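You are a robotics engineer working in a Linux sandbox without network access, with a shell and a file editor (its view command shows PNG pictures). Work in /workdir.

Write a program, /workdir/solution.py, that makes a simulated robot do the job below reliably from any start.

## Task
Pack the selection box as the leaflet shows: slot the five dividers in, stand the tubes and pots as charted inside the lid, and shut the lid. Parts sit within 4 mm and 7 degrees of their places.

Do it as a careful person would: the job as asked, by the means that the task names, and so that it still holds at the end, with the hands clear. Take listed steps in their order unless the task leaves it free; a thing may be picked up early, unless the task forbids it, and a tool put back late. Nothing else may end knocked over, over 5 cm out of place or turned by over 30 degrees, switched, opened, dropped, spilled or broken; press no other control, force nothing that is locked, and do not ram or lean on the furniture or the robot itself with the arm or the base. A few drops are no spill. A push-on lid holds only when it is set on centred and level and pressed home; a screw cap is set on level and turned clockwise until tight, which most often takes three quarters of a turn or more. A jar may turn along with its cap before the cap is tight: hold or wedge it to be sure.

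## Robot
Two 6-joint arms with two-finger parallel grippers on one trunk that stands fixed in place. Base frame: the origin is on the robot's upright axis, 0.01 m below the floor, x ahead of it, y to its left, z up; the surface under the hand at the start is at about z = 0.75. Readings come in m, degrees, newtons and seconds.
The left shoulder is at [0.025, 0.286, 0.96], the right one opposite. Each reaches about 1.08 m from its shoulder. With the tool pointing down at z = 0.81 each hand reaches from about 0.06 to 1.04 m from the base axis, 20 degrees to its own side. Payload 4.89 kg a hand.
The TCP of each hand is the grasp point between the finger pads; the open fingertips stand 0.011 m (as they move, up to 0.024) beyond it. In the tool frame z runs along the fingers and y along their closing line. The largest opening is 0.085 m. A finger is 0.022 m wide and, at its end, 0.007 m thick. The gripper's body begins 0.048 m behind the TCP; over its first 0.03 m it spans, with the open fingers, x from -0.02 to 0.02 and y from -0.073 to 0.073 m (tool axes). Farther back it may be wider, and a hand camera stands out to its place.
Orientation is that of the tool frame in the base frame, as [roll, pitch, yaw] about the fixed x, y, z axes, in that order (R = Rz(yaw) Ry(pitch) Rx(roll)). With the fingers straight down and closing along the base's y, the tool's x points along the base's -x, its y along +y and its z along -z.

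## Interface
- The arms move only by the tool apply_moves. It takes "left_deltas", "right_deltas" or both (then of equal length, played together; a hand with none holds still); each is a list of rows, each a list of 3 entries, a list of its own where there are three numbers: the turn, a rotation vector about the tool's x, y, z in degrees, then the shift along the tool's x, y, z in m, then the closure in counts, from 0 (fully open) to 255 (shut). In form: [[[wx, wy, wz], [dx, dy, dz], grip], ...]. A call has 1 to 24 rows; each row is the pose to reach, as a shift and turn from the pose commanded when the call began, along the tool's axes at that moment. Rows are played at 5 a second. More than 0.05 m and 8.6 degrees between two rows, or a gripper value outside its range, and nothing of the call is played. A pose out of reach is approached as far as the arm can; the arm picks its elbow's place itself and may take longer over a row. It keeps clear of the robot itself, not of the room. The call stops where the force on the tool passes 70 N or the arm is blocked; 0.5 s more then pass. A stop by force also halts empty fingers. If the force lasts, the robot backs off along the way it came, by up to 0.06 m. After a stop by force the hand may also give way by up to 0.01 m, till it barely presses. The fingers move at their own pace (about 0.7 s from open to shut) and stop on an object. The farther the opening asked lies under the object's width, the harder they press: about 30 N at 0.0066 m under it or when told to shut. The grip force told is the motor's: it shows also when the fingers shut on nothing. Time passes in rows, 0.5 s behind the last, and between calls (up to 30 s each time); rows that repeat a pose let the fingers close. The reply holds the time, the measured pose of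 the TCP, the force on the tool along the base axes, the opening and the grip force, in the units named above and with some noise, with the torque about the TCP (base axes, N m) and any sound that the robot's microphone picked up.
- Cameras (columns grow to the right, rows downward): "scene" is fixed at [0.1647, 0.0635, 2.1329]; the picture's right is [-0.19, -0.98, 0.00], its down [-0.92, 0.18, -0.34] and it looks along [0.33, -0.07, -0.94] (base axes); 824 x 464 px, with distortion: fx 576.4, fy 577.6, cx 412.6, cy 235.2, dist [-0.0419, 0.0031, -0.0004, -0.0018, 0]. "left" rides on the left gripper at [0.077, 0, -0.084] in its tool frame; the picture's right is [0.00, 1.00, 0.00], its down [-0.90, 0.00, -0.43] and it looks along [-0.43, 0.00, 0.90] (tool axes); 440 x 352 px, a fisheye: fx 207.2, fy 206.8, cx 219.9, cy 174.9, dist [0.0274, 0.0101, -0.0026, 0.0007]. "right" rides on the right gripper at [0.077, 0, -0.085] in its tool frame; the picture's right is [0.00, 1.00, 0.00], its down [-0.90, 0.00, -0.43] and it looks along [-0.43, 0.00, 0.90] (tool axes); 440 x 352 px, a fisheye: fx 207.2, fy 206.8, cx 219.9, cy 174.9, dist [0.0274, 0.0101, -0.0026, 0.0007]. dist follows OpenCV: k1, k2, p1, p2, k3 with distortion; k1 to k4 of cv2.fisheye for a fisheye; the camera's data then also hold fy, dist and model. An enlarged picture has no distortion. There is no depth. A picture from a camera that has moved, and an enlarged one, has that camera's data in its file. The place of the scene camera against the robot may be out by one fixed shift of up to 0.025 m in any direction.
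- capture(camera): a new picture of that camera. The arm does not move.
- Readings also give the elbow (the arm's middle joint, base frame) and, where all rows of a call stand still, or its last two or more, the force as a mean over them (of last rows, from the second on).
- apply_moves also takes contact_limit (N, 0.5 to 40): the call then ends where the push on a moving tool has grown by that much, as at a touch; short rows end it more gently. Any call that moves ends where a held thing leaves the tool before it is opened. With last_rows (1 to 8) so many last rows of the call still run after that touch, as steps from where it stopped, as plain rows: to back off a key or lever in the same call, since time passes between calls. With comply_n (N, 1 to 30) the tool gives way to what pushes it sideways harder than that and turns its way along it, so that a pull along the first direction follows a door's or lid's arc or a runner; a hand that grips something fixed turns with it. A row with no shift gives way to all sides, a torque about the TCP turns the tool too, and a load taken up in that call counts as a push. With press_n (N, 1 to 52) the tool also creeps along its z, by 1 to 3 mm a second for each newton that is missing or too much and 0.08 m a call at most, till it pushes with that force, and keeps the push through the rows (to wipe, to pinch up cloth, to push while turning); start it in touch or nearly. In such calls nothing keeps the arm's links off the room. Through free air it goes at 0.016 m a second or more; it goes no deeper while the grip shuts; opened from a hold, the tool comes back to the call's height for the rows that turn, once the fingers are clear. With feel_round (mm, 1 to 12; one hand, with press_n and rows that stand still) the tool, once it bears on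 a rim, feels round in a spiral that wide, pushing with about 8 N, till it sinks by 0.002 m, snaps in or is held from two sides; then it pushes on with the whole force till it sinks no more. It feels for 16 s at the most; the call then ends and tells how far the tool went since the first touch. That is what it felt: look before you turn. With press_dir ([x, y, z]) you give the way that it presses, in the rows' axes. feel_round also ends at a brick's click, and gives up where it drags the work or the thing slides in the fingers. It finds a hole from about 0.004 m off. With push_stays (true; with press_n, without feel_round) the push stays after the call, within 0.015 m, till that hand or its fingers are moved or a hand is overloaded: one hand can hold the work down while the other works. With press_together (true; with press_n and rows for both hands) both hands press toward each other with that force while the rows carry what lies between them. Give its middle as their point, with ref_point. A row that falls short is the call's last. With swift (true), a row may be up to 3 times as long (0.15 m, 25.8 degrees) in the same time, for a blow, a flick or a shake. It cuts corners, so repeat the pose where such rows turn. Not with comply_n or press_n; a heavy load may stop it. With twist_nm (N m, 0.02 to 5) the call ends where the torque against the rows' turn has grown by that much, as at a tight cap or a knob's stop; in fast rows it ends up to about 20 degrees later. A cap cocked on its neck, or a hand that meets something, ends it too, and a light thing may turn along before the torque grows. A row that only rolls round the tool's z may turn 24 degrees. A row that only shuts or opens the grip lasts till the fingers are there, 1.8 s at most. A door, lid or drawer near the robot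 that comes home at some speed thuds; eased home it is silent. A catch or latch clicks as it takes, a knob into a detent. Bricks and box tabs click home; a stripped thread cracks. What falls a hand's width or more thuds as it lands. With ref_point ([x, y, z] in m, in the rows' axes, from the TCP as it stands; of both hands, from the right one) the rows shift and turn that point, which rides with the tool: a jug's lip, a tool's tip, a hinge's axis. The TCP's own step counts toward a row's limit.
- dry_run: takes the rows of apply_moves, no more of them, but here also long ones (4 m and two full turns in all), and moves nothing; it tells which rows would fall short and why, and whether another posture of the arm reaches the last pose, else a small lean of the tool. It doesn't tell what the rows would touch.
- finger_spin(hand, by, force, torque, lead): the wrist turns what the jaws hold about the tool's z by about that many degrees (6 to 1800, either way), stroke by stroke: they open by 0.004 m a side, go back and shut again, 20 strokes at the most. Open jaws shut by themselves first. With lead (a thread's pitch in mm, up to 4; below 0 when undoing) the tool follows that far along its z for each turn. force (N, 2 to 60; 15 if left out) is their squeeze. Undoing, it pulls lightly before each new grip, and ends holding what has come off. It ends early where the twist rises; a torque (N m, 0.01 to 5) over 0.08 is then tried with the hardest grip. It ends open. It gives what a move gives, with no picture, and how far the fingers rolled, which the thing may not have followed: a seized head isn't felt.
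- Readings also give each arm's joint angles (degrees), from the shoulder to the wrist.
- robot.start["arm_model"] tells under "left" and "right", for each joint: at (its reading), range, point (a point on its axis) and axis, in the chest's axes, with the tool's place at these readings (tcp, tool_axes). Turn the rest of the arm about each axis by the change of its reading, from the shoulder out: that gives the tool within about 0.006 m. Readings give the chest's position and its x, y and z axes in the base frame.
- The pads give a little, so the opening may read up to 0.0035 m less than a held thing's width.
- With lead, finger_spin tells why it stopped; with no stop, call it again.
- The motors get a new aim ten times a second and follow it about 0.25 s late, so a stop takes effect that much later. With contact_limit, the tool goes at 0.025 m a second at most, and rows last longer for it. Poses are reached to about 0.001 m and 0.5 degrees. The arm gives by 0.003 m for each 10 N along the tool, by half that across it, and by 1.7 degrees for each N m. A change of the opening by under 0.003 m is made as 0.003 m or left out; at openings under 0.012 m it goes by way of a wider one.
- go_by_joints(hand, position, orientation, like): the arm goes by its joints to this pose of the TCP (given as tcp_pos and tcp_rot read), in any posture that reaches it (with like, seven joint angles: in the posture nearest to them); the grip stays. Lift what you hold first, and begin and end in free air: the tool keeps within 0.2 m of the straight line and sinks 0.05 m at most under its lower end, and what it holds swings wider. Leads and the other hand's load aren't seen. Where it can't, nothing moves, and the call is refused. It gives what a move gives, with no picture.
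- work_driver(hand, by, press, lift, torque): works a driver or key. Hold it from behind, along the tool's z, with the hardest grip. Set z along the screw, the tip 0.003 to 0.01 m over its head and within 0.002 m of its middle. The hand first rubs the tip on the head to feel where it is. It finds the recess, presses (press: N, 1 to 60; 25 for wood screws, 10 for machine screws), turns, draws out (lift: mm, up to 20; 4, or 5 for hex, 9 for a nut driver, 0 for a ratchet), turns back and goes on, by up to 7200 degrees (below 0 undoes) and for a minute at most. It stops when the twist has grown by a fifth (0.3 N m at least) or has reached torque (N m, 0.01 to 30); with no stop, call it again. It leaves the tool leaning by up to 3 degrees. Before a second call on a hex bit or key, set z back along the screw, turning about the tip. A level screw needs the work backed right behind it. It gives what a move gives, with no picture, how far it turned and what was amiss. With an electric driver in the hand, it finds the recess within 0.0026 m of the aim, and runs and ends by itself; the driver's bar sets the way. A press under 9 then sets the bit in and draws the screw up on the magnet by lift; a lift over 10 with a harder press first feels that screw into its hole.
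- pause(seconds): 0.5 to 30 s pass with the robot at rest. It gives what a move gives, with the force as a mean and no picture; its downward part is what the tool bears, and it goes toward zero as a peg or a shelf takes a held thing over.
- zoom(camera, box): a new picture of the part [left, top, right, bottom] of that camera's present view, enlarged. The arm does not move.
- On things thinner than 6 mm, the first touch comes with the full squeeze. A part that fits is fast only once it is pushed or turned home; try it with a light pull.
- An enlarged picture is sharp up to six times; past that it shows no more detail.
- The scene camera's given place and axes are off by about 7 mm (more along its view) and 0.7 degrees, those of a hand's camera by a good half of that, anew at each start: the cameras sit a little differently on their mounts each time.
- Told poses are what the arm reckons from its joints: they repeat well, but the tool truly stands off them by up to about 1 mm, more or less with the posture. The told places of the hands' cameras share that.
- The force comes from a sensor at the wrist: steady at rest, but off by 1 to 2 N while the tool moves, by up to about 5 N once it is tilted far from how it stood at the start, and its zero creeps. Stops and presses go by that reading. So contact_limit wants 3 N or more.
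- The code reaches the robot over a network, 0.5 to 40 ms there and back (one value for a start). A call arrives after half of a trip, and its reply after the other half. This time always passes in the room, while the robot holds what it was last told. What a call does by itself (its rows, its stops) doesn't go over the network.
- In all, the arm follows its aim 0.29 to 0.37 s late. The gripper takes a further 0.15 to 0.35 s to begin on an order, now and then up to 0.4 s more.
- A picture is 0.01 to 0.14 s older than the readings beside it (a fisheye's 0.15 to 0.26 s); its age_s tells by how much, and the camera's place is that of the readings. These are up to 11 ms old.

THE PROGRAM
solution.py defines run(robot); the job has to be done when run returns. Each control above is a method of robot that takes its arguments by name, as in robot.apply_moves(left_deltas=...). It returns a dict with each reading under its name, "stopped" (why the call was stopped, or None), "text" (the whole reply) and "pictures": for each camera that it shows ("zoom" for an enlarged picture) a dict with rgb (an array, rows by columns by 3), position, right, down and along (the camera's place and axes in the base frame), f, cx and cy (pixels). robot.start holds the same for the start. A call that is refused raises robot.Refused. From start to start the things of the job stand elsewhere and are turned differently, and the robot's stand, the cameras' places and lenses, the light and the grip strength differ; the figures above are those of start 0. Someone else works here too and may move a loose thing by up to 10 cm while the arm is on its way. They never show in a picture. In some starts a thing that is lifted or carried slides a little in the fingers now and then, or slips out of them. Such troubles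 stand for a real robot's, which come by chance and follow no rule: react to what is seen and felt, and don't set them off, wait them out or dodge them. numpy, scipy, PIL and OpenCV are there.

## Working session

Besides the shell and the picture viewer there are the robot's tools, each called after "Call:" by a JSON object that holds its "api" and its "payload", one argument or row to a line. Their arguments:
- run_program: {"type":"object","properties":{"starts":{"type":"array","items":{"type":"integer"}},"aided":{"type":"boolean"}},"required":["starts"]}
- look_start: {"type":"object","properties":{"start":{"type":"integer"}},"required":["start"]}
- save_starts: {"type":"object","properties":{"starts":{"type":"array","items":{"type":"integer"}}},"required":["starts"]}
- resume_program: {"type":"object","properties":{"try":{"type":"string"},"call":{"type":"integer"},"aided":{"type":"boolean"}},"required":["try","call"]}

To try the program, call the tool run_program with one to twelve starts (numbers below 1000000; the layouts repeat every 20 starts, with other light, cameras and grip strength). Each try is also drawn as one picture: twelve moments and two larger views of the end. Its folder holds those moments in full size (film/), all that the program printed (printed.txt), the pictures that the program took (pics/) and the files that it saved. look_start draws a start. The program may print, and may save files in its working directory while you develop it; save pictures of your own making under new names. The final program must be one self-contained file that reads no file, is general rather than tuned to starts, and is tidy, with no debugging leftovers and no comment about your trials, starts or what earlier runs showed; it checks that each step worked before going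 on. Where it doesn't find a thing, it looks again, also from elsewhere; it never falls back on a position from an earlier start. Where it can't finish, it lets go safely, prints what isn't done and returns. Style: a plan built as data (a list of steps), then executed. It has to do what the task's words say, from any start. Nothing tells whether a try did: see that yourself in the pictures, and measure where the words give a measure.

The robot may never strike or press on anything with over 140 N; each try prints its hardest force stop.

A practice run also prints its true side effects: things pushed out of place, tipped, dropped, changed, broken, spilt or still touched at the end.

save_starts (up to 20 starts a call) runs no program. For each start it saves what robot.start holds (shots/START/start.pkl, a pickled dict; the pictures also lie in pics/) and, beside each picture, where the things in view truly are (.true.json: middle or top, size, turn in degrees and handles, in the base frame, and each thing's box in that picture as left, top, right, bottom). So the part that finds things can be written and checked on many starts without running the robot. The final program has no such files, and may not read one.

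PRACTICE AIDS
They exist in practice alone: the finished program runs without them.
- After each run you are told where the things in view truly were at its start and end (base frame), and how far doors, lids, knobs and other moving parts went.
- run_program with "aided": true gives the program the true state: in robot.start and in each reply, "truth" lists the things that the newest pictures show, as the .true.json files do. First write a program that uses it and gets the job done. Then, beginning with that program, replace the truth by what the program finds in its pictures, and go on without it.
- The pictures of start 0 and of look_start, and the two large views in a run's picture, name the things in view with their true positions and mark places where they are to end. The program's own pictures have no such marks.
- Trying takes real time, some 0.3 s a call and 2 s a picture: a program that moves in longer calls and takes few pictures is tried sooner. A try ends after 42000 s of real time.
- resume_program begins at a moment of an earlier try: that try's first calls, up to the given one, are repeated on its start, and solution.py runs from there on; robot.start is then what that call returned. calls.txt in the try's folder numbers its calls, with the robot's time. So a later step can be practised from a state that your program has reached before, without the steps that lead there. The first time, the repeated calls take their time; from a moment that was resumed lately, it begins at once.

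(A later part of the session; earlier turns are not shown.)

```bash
        reach = np.max([norm((spots - arm.shoulder)[:, :2]) for arm in self.arms], 0)
        costs = 2 * norm((spots - near)[:, :2]) + 10 * np.maximum(reach - 0.85, 0) - 40 * np.minimum(room, 0.1)
        for _ in range(3):
            best = spots[costs.argmin()]
            costs[norm(spots - best) < 0.07] = np.inf
            yield best

    def rests(self, part, near):
        """Lists of poses at which the part may be left on the bench, the better kind first."""
        spots, solids = list(self.free_spots(part, near)), self.solids("table", part)
        for attitudes in part.attitudes():
            poses = np.array([shift(*spot) @ attitude for spot in spots for attitude in attitudes])
            yield poses[least_gaps(poses, part.balls, solids) > 0.015]

    def final_grasps(self, arm, part):
        """The grasps with which the arm can put the part in its place, at the cost of doing so."""
        found = []
        for grasp in part.grasps():
            costs = [stand.cost for stand, _ in self.ways_down(arm, part, grasp, [self.box @ part.place])]
            found += [replace(grasp, tool=turn("z", yaw) @ grasp.tool, cost=grasp.cost + min(costs))
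                      for yaw in part.yaws if costs]
        return sorted(found, key=lambda grasp: grasp.cost)

    def second_grasps(self, giver, grasp, finals):
        """Those of the grasps 'finals' that the other hand can take beside the giver's."""
        first = [Cluster(moved_balls(grasp.tool @ shift(z=-back), giver.body(grasp.release))) for back in (0, 0.02)]
        for final in finals:
            way = [final.tool @ shift(z=-back) for back in (0, 0.02, 0.05)]
            if (least_gaps(way, self.other(giver).body(final.openings[0]), first).min() > 0.007
                    and grasp.tool[:3, 2] @ final.tool[:3, 2] < 0.6):
                yield final

    def meeting(self, giver, final):
        """The best pose in the air for the giver's part to be taken over at, or None."""
        taker, tools = self.other(giver), (giver.grasp.tool, final.tool)
        apart = unit(tools[0][:3, 2] - tools[1][:3, 2])
        third = unit(np.cross(apart, tools[0][:3, 2] + tools[1][:3, 2] + 0.01 * tools[0][:3, 1]))
        level = frame(np.array([giver.side * third, -giver.side * apart, np.cross(apart, third)]))
        choices = list(itertools.product(self.free_spots(giver.load, np.array([0.55, 0, 0])), (0.08, 0.12, 0.17, 0.24),
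                                         (0, 25, -25, 50, -50), (0, -25, 25, -50), (0, 20, -20)))
        poses = np.array([shift(*spot + z * UP) @ turn("z", yaw) @ turn("y", pitch) @ turn("x", roll) @ level
                          for spot, z, yaw, pitch, roll in choices])
        costs = np.array([15 * z + (abs(yaw) + abs(pitch) + abs(roll)) / 50 for _, z, yaw, pitch, roll in choices])
        links = []
        for arm, tool, body in zip((giver, taker), tools, (giver.body(), taker.body(0.03))):
            for back in (0.06, 0):
                at = poses @ tool @ shift(z=-back)
                spans, _, centres = arm.posture(at)
                costs[(self.clearance(arm, at, body, self.solids()) < 0.025) | (spans > 0.8)] = np.inf
            links.append(centres)
        costs[norm(links[0][:, :, None] - links[1][:, None]).min((1, 2)) < 0.16] = np.inf
        return poses[costs.argmin()] if np.isfinite(costs.min()) else None

    def best_pick(self, part, grasps, ways, onward):
        """The best (arm, grasp, stand) to take the part with, given what it costs to go on."""
        best = (np.inf, None)
        for grasp, arm in itertools.product(grasps, self.arms):
            base = grasp.cost + distance(arm.aim, part.pose)
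            tilt = min(slope(-(part.pose @ turn("z", yaw) @ grasp.tool)[:3, 2]) for yaw in part.yaws)
            if base + 1.6 + tilt / 30 < best[0]:
                picks = self.stands(arm, part, part.pose, grasp, grasp.openings, ways)
                if picks and base + 0.8 + min(pick.cost for pick in picks) < best[0]:
                    for pick, cost in zip(picks, onward(arm, grasp, picks)):
                        if base + pick.cost + cost < best[0]:
                            best = (base + pick.cost + cost, (arm, grasp, pick))
        return best[1]

    def plan_pick(self, part):
        """Takes the part so that it can go straight in, else to the other hand, else to a bare spot."""
        def down_at(poses):
            def costs(arm, grasp, picks):
                puts = [stand for stand, _ in self.ways_down(arm, part, grasp, poses)]
                return [min((carry_cost(pick.heading, put) for put in puts), default=np.inf) for pick in picks]
            return costs

        def handed_over(arm, grasp, picks):
            final = next(self.second_grasps(arm, grasp, finals[self.other(arm)]), None)
            return [final.cost + abs(pick.heading) / 200 if final else np.inf for pick in picks]

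        grasps = part.grasps() + part.odd_grasps()
        all_ways = (SLANTING, FROM_UNDER_THE_LID) if isinstance(part, Sweet) else (STRAIGHT, FROM_UNDER_THE_LID)
        plan = None
        if slope(part.pose[:3, 2]) < 25:
            plan = self.best_pick(part, part.grasps(), all_ways[0], down_at([self.box @ part.place]))
        if not plan and isinstance(part, Divider):
            finals = {arm: self.final_grasps(arm, part) for arm in self.arms}
            plan = self.best_pick(part, grasps, STRAIGHT, handed_over)
        for rests in () if plan else self.rests(part, part.pose[:3, 3]):
            for ways in all_ways:
                plan = plan or self.best_pick(part, grasps, ways, down_at(rests))
        if not plan:
            raise Trouble(f"no hand can get at the {part.name}")
        return plan


def carry_cost(heading, put):
    return put.cost + abs(put.heading - heading) / 60 + abs(put.heading) / 300


# ---------------------------------------------------------------- packing

class Packer(Planner):
    """Carries the parts to their places and shuts the lid."""

    def approach(self, arm, part, stand):
        """Brings the hand over a loose part; returns whether it and its neighbours are as thought."""
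        before = {other: other.pose for other in self.parts}
        outline = apply(part.pose, part.balls[:, :3])
        eye = (stand.high(part.pose) @ arm.camera)[:3, 3]
        hidden = self.lid_solid(LID_OPEN).hides(eye, outline).mean() > 0.15 or norm(stand.aside) > 0
        arm.opening = stand.opening
        if hidden or slope(unit(eye - part.pose[:3, 3])) > 60:
            view = self.look_at(surround(outline, 0.01), (0.2, 0.28, 0.36), self.screens(part), [arm])[1]
        else:
            self.go(arm, stand.high(part.pose))
            view = arm.picture(surround(outline, 0.05 if isinstance(part, Sweet) else 0.02))
        if part not in self.scan(view) and not self.refit(view, part):
            part.lose(part.pose)
            return False
        for other, pose in before.items():
            if other.pose is not None and (pose is None or distance(pose, other.pose) > 0.006):
                return False
        if distance(arm.aim, stand.high(part.pose)) > 0.01 or angle(arm.aim, stand.high(part.pose)) > 5:
            self.go(arm, stand.high(part.pose))
            arm.settle()
        return True

    def take(self, part):
        """Finds the part, picks it up and returns the arm that holds it."""
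        for _ in range(4):
            if part.pose is None:
                self.find([part], part.last_seen, 0.06)
            arm, grasp, stand = self.plan_pick(part)
            dbg('PLAN', part.name, arm.name, stand.cost, 'tilt', slope(-stand.low(part.pose)[:3, 2]), 'w', grasp.width, grasp.tool[0, 3], stand.heading, stand.opening, stand.aside)
            if self.approach(arm, part, stand):
                break
            dbg('MOVED', part.name)
        else:
            raise Trouble(f"the {part.name} could not be made out")
        low, knee, high = stand.low(part.pose), stand.knee(part.pose), stand.high(part.pose)
        way = (knee, low) if norm(stand.aside) else (low,)
        touched = any(arm.feel(goal, 5 if grasp.graze else 8, 0.002 if grasp.graze else 0.005) for goal in way)
        short = distance(arm.pose, low)
        if touched and short < grasp.graze + 0.003:
            arm.move(shift(*0.0015 * unit(stand.lift)) @ arm.pose, stride=0.003)
        held = short < grasp.graze + 0.003 and arm.seize(part, grasp)
        dbg('gripped', touched, short, arm.width, arm.reading[arm.name + '_finger_force'])
        if held:
            self.correct_hold(arm, low @ inverse(grasp.tool))
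        else:
            arm.grip(stand.opening)
            part.lose(part.pose)
        arm.move(*way[:-1], high, stride=0.015)
        if not held:
            raise Trouble(f"the fingers missed the {part.name}")
        return arm

    def correct_hold(self, arm, pose):
        """Takes it that the held part is at the pose, as far as it can be between the pads."""
        pads = arm.pose @ shift(z=0.015)
        change = inverse(pads) @ pose @ inverse(arm.load_pose) @ pads
        pitch = math.degrees(math.atan2(change[0, 2], change[2, 2]))
        slide = pads @ shift(change[0, 3], 0, change[2, 3]) @ turn("y", pitch) @ inverse(pads)
        arm.grasp.tool = inverse(slide @ arm.load_pose) @ arm.pose

    def check_hold(self, arm, other_views=()):
        """Sees how the part sits in the fingers, for it may have slid."""
        part = arm.load
        view = arm.picture(surround(apply(arm.load_pose, part.balls[:, :3]), 0.015), of_load=True)
        edge_on = arm.grasp.width < 2 * CARD and not other_views
        freedom = (0.003, 0.0005, 0.0005, 0.3, 0, 0.3) if edge_on else (0.002, 0.0005, 0.004, 0.3, 4, 0.3)
        fits = [fit_outline([view, *other_views], part.shapes, shift(z=-slid) @ arm.load_pose, freedom, 0.005,
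                            about=arm.pose @ shift(z=0.015)) for slid in ((0,) if edge_on else (0, 0.004))]
        fit = max(fits, key=lambda one: one.count)
        dbg('in_hand', part.name, apply(inverse(arm.load_pose), fit.pose[:3, 3]) * 1e3, angle(arm.load_pose, fit.pose), fit.share, fit.count, 'was', true_off(part, arm.load_pose), 'TRUE', true_off(part, fit.pose))
        if fit.share > 0.4:
            self.correct_hold(arm, fit.pose)

    def hand_over(self, giver):
        """Passes a divider to the other hand, held ready to go in; returns whether that can be done."""
        part, taker = giver.load, self.other(giver)
        finals = self.second_grasps(giver, giver.grasp, self.final_grasps(taker, part))
        meetings = ((final, self.meeting(giver, final)) for final in itertools.islice(finals, 6))
        final, pose = next((one for one in meetings if one[1] is not None), (None, None))
        if final is None:
            return False
        dbg('HANDOVER', giver.name, pose[:3, 3], final.tool[:3, 3])
        self.go(giver, pose @ giver.grasp.tool)
        taker.opening = final.openings[0]
        self.travel(taker, pose @ final.tool @ shift(z=-0.06))
        view = taker.picture(surround(apply(pose, part.balls[:, :3]), 0.025))
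        view.screen = np.vstack([view.screen, moved_balls(giver.pose, giver.body(giver.width))])
        self.check_hold(giver, [view])
        grip = giver.load_pose @ final.tool
        if taker.feel(grip, 5, 0.005) or not taker.seize(part, final):
            taker.grip(final.openings[0])
            taker.move(grip @ shift(z=-0.06), stride=0.015)
            raise Trouble(f"the {part.name} could not be handed over")
        giver.let_go()
        giver.move(giver.aim @ shift(z=-0.06), stride=0.015)
        return True

    def check_box(self, view):
        """Corrects the box's place from a close view, or finds it anew if it has been moved."""
        fit = self.fit_box([view], 0.005)
        if fit.share < 0.55:
            self.overviews = []
            self.find_box()
            raise Trouble("the box had moved")
        self.set_box(fit.pose)

    def lower(self, arm, low, limits=(6,)):
        """Lowers the load till it bears; returns how far over the pose 'low' that was."""
        if not arm.feel(shift(z=0.04) @ low, 6):
            arm.settle()
        for limit in limits:
            arm.feel(shift(z=-0.003) @ low, limit)
            dbg('seat', (arm.pose[:3, 3] - low[:3, 3]) * 1e3, arm.width)
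            if arm.pose[2, 3] - low[2, 3] < 0.006:
                break
        return arm.pose[2, 3] - low[2, 3]

    def leave(self, arm, stand, pose):
        part = arm.load
        arm.let_go()
        part.pose = pose
        arm.move(shift(*stand.lift) @ arm.aim, stride=0.015)

    def put_aside(self, arm):
        """Sets the load down on a bare spot of the bench."""
        ways = (self.best_way_down(arm, rests) for rests in self.rests(arm.load, arm.load_pose[:3, 3]))
        stand, pose = next(filter(None, ways), (None, None))
        if stand is None:
            raise Trouble(f"there is no room to set the {arm.load.name} down")
        dbg('ASIDE', arm.load.name, pose[:3, 3], slope(pose[:3, 2]), slope(-stand.low(pose)[:3, 2]))
        self.go(arm, stand.high(pose))
        pose = stand.low(pose) @ inverse(arm.grasp.tool)
        self.check_hold(arm)
        if self.lower(arm, pose @ arm.grasp.tool) > 0.012:
            arm.move(shift(z=0.05) @ arm.aim, stride=0.015)
            self.scan(self.look_at(surround([pose[:3, 3]], 0.06), (0.3, 0.38))[1])
            raise Trouble("something stands on the spot that seemed bare")
        self.leave(arm, stand, pose)

    def put_in(self, arm, stand):
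        """Lowers the load into its place in the box and lets go of it."""
        part = arm.load
        self.go(arm, stand.high(self.box @ part.place))
        place = stand.low(part.place) @ inverse(arm.grasp.tool)
        self.check_box(arm.picture(apply(self.box, BOX_SHAPE.corners)))
        self.check_hold(arm)
        divider = isinstance(part, Divider)
        for offset in (0, 0.002, -0.002) if divider else (0,):
            low = self.box @ place @ shift(offset) @ arm.grasp.tool
            if self.lower(arm, low, (6, 10, 14) if divider else (6,)) < (0.02 if divider else 0.009):
                break
            arm.move(shift(z=0.05) @ low, stride=0.015)
        else:
            raise Trouble(f"the {part.name} does not go down into its place")
        self.leave(arm, stand, self.box @ part.place)
        view = arm.picture(surround(apply(part.pose, part.balls[:, :3]), 0.03))
        if not self.refit(view, part, 0.005) or divider and not self.press_home(arm, part):
            part.lose(part.pose)
        else:
            part.packed = self.is_in_place(part)
        dbg('PLACED', part.name, true_off(part, self.box @ part.place), part.packed)

    def press_home(self, arm, divider):
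        """Presses lightly on a divider's middle; returns whether its top is as low as it should be."""
        along = arm.aim[:3, 2]
        top = apply(self.box @ divider.place, (0, 0, divider.height + 0.011 * norm(along[:2])))
        low = frame(arm.aim[:3, :3], top) @ shift(z=-fingertip(0.0))
        start = shift(z=0.025) @ low
        if self.clearance(arm, [low, start], arm.body(0.0), [self.lid_solid(LID_OPEN)]).min() < 0.002:
            low = shift(z=low[2, 3] - arm.aim[2, 3]) @ arm.aim
            start = shift(z=0.025) @ low
        arm.opening = 0.0
        arm.move(start, stride=0.015)
        arm.feel(shift(z=-0.002) @ low, 8)
        height = arm.pose[2, 3] - low[2, 3]
        dbg('pressed', height * 1e3)
        arm.move(shift(z=0.035) @ low, stride=0.015)
        return height < 0.003

    def is_in_place(self, part):
        return distance(part.pose, self.box @ part.place) < 0.0025

    def pack(self, part):
        """Brings the part to its place, by way of the other hand or the bench where it has to."""
        for _ in range(6):
            if part.packed:
                return
            arm = self.holding(part) or self.take(part)
            way = self.best_way_down(arm, [self.box @ part.place])
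            if way:
                self.put_in(arm, way[0])
            elif not (isinstance(part, Divider) and self.hand_over(arm)):
                self.put_aside(arm)
        if not part.packed:
            raise Trouble(f"the {part.name} does not come to stand in its place")

    def slot_divider(self, half, place):
        """Puts a divider of that half length in the place: the one in hand, else one that stands."""
        if not any(one.packed and one.place is place for one in self.dividers):
            loose = [one for one in self.dividers if one.half == half and not one.packed]
            for one in loose:
                if one.pose is None:
                    self.find([one], one.last_seen, 0.06)
            divider = min(loose, key=lambda one: (not self.holding(one), slope(one.pose[:3, 2]) > 10))
            divider.place = place
            self.pack(divider)

    def fill_cell(self, row, column):
        sweet = self.sweets[self.chart[row, column]]
        sweet.place = shift(column * PITCH, row * PITCH / 2, BOX_FLOOR)
        self.pack(sweet)

    def inspect(self):
        """Looks over the packed box and puts right any sweet that is out of its place."""
        for _ in range(3):
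            for sweet in self.sweets.values():
                self.pack(sweet)
            _, view = self.look_at(self.box_points(), (0.26, 0.32), self.screens("box", *self.parts))
            self.check_box(view)
            for sweet in self.sweets.values():
                if self.refit(view, sweet, 0.006):
                    sweet.packed = self.is_in_place(sweet)
                else:
                    sweet.lose(sweet.pose)
            dbg('INSPECT', [None if s.pose is None else round(distance(s.pose, self.box @ s.place) * 1e3, 1) for s in self.sweets.values()])
            if all(part.packed for part in self.parts):
                return
        raise Trouble("not every sweet stands in its place")

    def lid_way(self, arm, x, hand):
        """Poses of the shut fingers, turned like the hand, that follow the lid's back as it shuts."""
        body, way = arm.body(0.0), []
        for opened in (LID_OPEN + 6, *range(110, -1, -10)):
            tips = apply(self.lid(opened), lattice([x], [-0.076], LID_DEPTH + np.arange(0, 0.05, 0.001)))
            poses = np.array([frame(hand[:3, :3], tip) for tip in tips]) @ shift(z=-fingertip(0.0))
            free = self.clearance(arm, poses, body, [self.lid_solid(opened)]) > -0.0005
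            if not free.any():
                return None
            way.append(poses[free.argmax()])
        way = [shift(z=0.05) @ way[0]] + way + [shift(z=0.06) @ way[-1]]
        room = self.clearance(arm, way, body, self.solids("lid", "box", *self.parts)).min()
        spans, headings, _ = arm.posture(way)
        return way if room > 0.012 and spans.max() < MAX_SPAN - 0.004 and np.ptp(headings) < 90 else None

    def shut_lid(self):
        """Pushes the lid over from behind and presses it till its catch holds it."""
        def awkwardness(choice):
            arm, x, heading, tilt = choice
            return (abs(tilt) / 10 + 20 * abs(x) + (heading % 180 != 90) + distance(arm.aim, self.box)
                    + abs(wrap(yaw_of(self.box) + heading)) / 300)
        choices = itertools.product(self.arms, (0, -0.05, 0.05), range(0, 360, 45), (0, 15, -15, 30, -30, 40))
        ways = ((arm, self.lid_way(arm, x, self.box @ pointing(heading, tilt)))
                for arm, x, heading, tilt in sorted(choices, key=awkwardness))
        arm, way = next((one for one in ways if one[1]), (None, None))
        if arm is None:
            raise Trouble("no hand can get behind the lid")
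        rows = [row for a, b in zip(way, way[1:-1]) for row in arm.leg(a, b, 0.01)]
        for force in (8, 20, 40):
            arm.opening = 0.0
            self.go(arm, way[0])
            arm.settle()
            arm.play(rows + [shift(z=-0.0005 * force) @ rows[-1]], contact_limit=force)
            dbg('lid end', (arm.pose[:3, 3] - rows[-1][:3, 3]) * 1e3)
            arm.move(shift(z=0.06) @ arm.aim)
            if self.lid_is_shut():
                self.lid_angle = 0.0
                return
        raise Trouble("the lid does not stay shut")

    def lid_is_shut(self):
        """Whether the lid's walls are seen to sit on the box at the front."""
        wall = lattice(np.linspace(-0.11, 0.11, 23), [-BOX_Y], [BOX_TOP + 0.004])
        ends = lattice((-BOX_X, BOX_X), np.linspace(-0.04, -0.01, 10), [BOX_TOP + 0.004])
        points, shut = apply(self.box, np.vstack([wall, ends])), [self.lid_solid(0.0)]
        _, view = self.look_at(points, (0.26, 0.32), shut, slant=45)
        seen = points[view.sees(points, shut)]
        dbg('lid shut?', len(seen), len(seen) and is_mint(view.colours(seen + 0.006 * UP)).mean())
        return len(seen) > 0 and is_mint(view.colours(seen + 0.006 * UP)).mean() > 0.6

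    def clear_hands(self):
        """Sets down whatever is held and parks both arms."""
        for arm in self.arms:
            if arm.load:
                self.put_aside(arm)
        for arm in self.arms:
            self.park(arm)


# ---------------------------------------------------------------- the plan

@dataclass
class Step:
    name: str
    action: Callable
    arguments: tuple = ()
    attempts: int = 4


def make_plan(packer):
    plan = [Step("find the box", packer.find_box),
            Step("calibrate the right camera", packer.calibrate, (packer.arms[1],)),
            Step("calibrate the left camera", packer.calibrate, (packer.arms[0],)),
            Step("find the dividers", packer.find_holder),
            Step("read the chart in the lid", packer.read_chart),
            Step("find the tubes and pots", packer.find_sweets),
            Step("slot in the long divider", packer.slot_divider, (LONG_HALF, shift(z=BOX_FLOOR)))]
    plan += [Step(f"slot in short divider {k + 1}", packer.slot_divider,
                  (SHORT_HALF, shift((k - 1.5) * PITCH, 0, BOX_FLOOR) @ turn("z", 90))) for k in range(4)]
    plan += [Step(f"fill cell {column + 3} of the {name} row", packer.fill_cell, (row, column))
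             for row, name in ((1, "back"), (-1, "front")) for column in range(-2, 3)]
    return plan + [Step("check the packing", packer.inspect), Step("shut the lid", packer.shut_lid, attempts=2)]


def attempt(step, refusal):
    """Carries a step out, again if it goes wrong; returns whether it worked."""
    for _ in range(step.attempts):
        try:
            step.action(*step.arguments)
            return True
        except (Trouble, refusal) as trouble:
            print(f"{step.name}: {trouble}")
            dbg('FAIL', step.name, trouble)
    return False


def run(robot):
    packer = Packer(robot)
    plan = make_plan(packer)
    while plan and attempt(plan[0], robot.Refused):
        plan.pop(0)
    attempt(Step("clear the hands", packer.clear_hands), robot.Refused)
    print("Not done: " + "; ".join(step.name for step in plan) if plan else "The box is packed and shut.")
EOF
python3 - <<'EOF'
s=open('/workdir/src/60_survey.py').read()
s=s.replace("def calibrate(self, index):","def calibrate(self, arm):").replace("arm, views, used = self.arms[index], [], []","views, used = [], []")
open('/workdir/src/60_survey.py','w').write(s)
s=open('/workdir/build.sh').read().replace("def dbg(*a):","def true_off(*a): return None\ndef dbg(*a):"); open('/workdir/build.sh','w').write(s)
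s=open('/workdir/dev/t6.py').read()
s=s.replace("    return p,steps","    p.landmarks=np.array([x.pose[:2,3] for x in p.parts if x.pose is not None]+list(p.box_points()[:,:2]))\n    for part,place in steps: part.place=place\n    return p,steps")
s=s[:s.index("if __name__")]+'''if __name__=='__main__':
  for s in range(20):
    p,steps=setup(s); t=time.time(); o=[]
    for part,place in steps:
        if part.pose is None: o.append('?'); continue
        try:
            a,g,st=p.plan_pick(part); a.load,a.grasp,aim,a.aim=part,g,a.aim,st.high(part.pose)
            w=p.best_way_down(a,[p.box@place]); a.load=None; a.aim=aim
            o.append('%s%d:%.0f%s%s'%(a.name[0],round(slope(-st.low(part.pose)[:3,2])),st.cost,'+%.0f'%w[0].cost if w else 'RELAY','NUDGE' if norm(st.aside) else ''))
        except Trouble: o.append('--')
        part.pose=p.box@place
    print(s,' '.join(o),'%.0fs'%(time.time()-t))
'''
open('/workdir/dev/t6.py','w').write(s)
EOF
./build.sh && python3 dev/t6.py
```

```text
0 l0:1+2 l0:1+9 l0:1+9 l0:1+9 l0:1+9 r0:1+2 r0:1+4 r8:1+4 r8:1+4 r8:1+4 r0:1+1 r8:1+3 l0:1+3 l0:1+3 r0:1+3 17s
1 l0:1+2 l0:1+9 l0:1+9 l0:1+9 r0:1+9 r0:1+2 r8:1+4 r8:1+4 r8:1+4 r8:2+5 r8:1+1 l0:1+3 r16:1+3 ? r0:1+1 9s
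2 l0:1+2 l0:1+9 l0:1+9 l0:1+9 l0:1+9 r0:1+2 r0:1+4 r8:1+4 r8:1+4 r8:1+4 r0:1+1 ? r0:1+1 r0:1+3 r0:1+3 12s
3 l0:1+2 l0:1+9 l0:1+9 l0:1+9 r22:9+10 r0:1+2 l8:1+4 r8:1+4 r0:1+4 r8:1+4 r0:1+1 r0:1+3 r0:1+3 r0:1+3 r0:1+3 15s
4 l0:1+2 l0:1+9 l0:1+9 l0:1+9 l0:1+9 l0:1+2 r8:1+4 r8:1+4 r8:1+4 r8:1+4 r0:1+1 r0:1+3 l0:1+3 r0:1+3 l0:1+3 15s
5 l0:1+2 l0:1+9 l0:1+9 l0:1+9 l0:1+9 r0:1+2 l8:2+4 r0:1+4 l0:1+4 r0:1+4 r8:1+1 r0:1+3 r0:1+3 l0:2+3NUDGE r0:1+3 23s
6 l0:1+2 l0:1+9 l0:1+9 l0:1+9 l0:1+9 l0:1+2 r8:1+4 l8:1+4 r8:1+4 r8:1+4 r0:1+1 r0:1+3 r0:1+3 r0:1+3 l0:1+3 17s
7 l0:1+2 l0:1+9 l0:1+9 l0:1+9 l0:1+9 r0:1+2 l24:2+4 r0:1+4 r0:1+4 r24:2+4 r0:1+1 l0:3+3NUDGE r24:3+4 l0:1+3 r0:1+3 16s
8 l0:1+2 l0:1+9 l0:1+9 l0:1+9 l0:1+9 r0:1+2 r24:2+4 r8:1+4 r8:1+4 r8:1+4 l0:1+1 r0:1+3 r0:1+3 r0:1+3 l8:1+2 12s
9 l0:1+2 l0:1+9 l0:1+9 l0:1+9 l0:1+9 r0:1+2 r8:1+4 l8:1+4 r8:1+4 r8:1+4 r8:1+1 r0:1+3 r0:1+3 r0:1+3 r0:1+3 16s
10 l0:1+2 l0:1+9 l0:1+9 l0:1+9 l0:1+9 r0:1+2 r8:1+4 r8:1+4 r8:1+4 l8:1+4 r0:1+1 r8:1+2 r0:1+3 r16:3+3 l0:1+3 19s
11 l0:1+2 l0:1+9 l0:1+9 l0:1+9 l0:1+9 r16:1+3 l0:2+4 r24:2+4 l8:1+4 r24:2+4 ? r0:1+1 r24:5+4 l0:1+3 r0:1+3 10s
12 l0:1+2 l0:1+9 l0:1+9 l0:1+9 l0:1+9 l0:1+2 r24:2+4 l24:2+4 r8:1+4 r8:1+4 l0:1+1 r0:1+3 r0:1+3 r0:1+3 r0:1+3 14s
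13 r7:1+2 l55:3RELAY r14:2+9 r0:1+9 r0:1+9 r0:1+2 r8:1+4 r8:1+4 r8:1+4 r8:1+4 r0:1+1 r16:3+3 r8:2+2 r0:1+3 r0:1+3 14s
14 l0:1+2 l0:1+9 l0:1+9 l22:2+10 -- l0:1+2 r8:1+4 r8:1+4 r8:1+4 r0:1+4 r0:1+1 r0:1+3 r0:1+3 r0:1+3 r0:1+3 14s
15 l0:1+2 l0:1+9 l0:1+10 l0:1+9 l0:1+9 r0:1+2 r8:1+4 r8:1+4 r8:1+4 r8:1+4 r0:1+1 r0:1+3 r0:1+3 r0:1+3 r24:3+4 14s
16 l0:1+2 l0:1+9 l0:1+9 l0:1+9 l0:1+9 r0:1+2 r8:1+4 r8:1+4 l8:1+4 r8:1+4 r0:1+1 r8:1+2 r0:1+3 r0:1+3 r0:1+3 16s
17 l0:2+2 l0:1+9 l0:1+9 l0:1+9 r0:1+9 r0:1+2 r8:1+4 r0:1+4 r8:1+4 r0:1+4 r0:1+1 ? r0:1+1 r0:1+3 l8:1+2 14s
18 l0:1+2 l0:1+9 l0:1+9 l0:1+9 l0:1+9 l0:1+2 ? l8:1+2 l46:4RELAY l8:1+4 l0:1+1 l0:1+1 l0:1+3 l0:1+3 r0:1+3 12s
19 l0:1+2 l0:1+9 l0:1+9 l0:1+9 l0:1+9 r0:1+2 ? l0:1+2 r8:1+4 ? r0:1+1 r0:1+1 r0:1+3 r0:1+3 r0:1+1 12s
```

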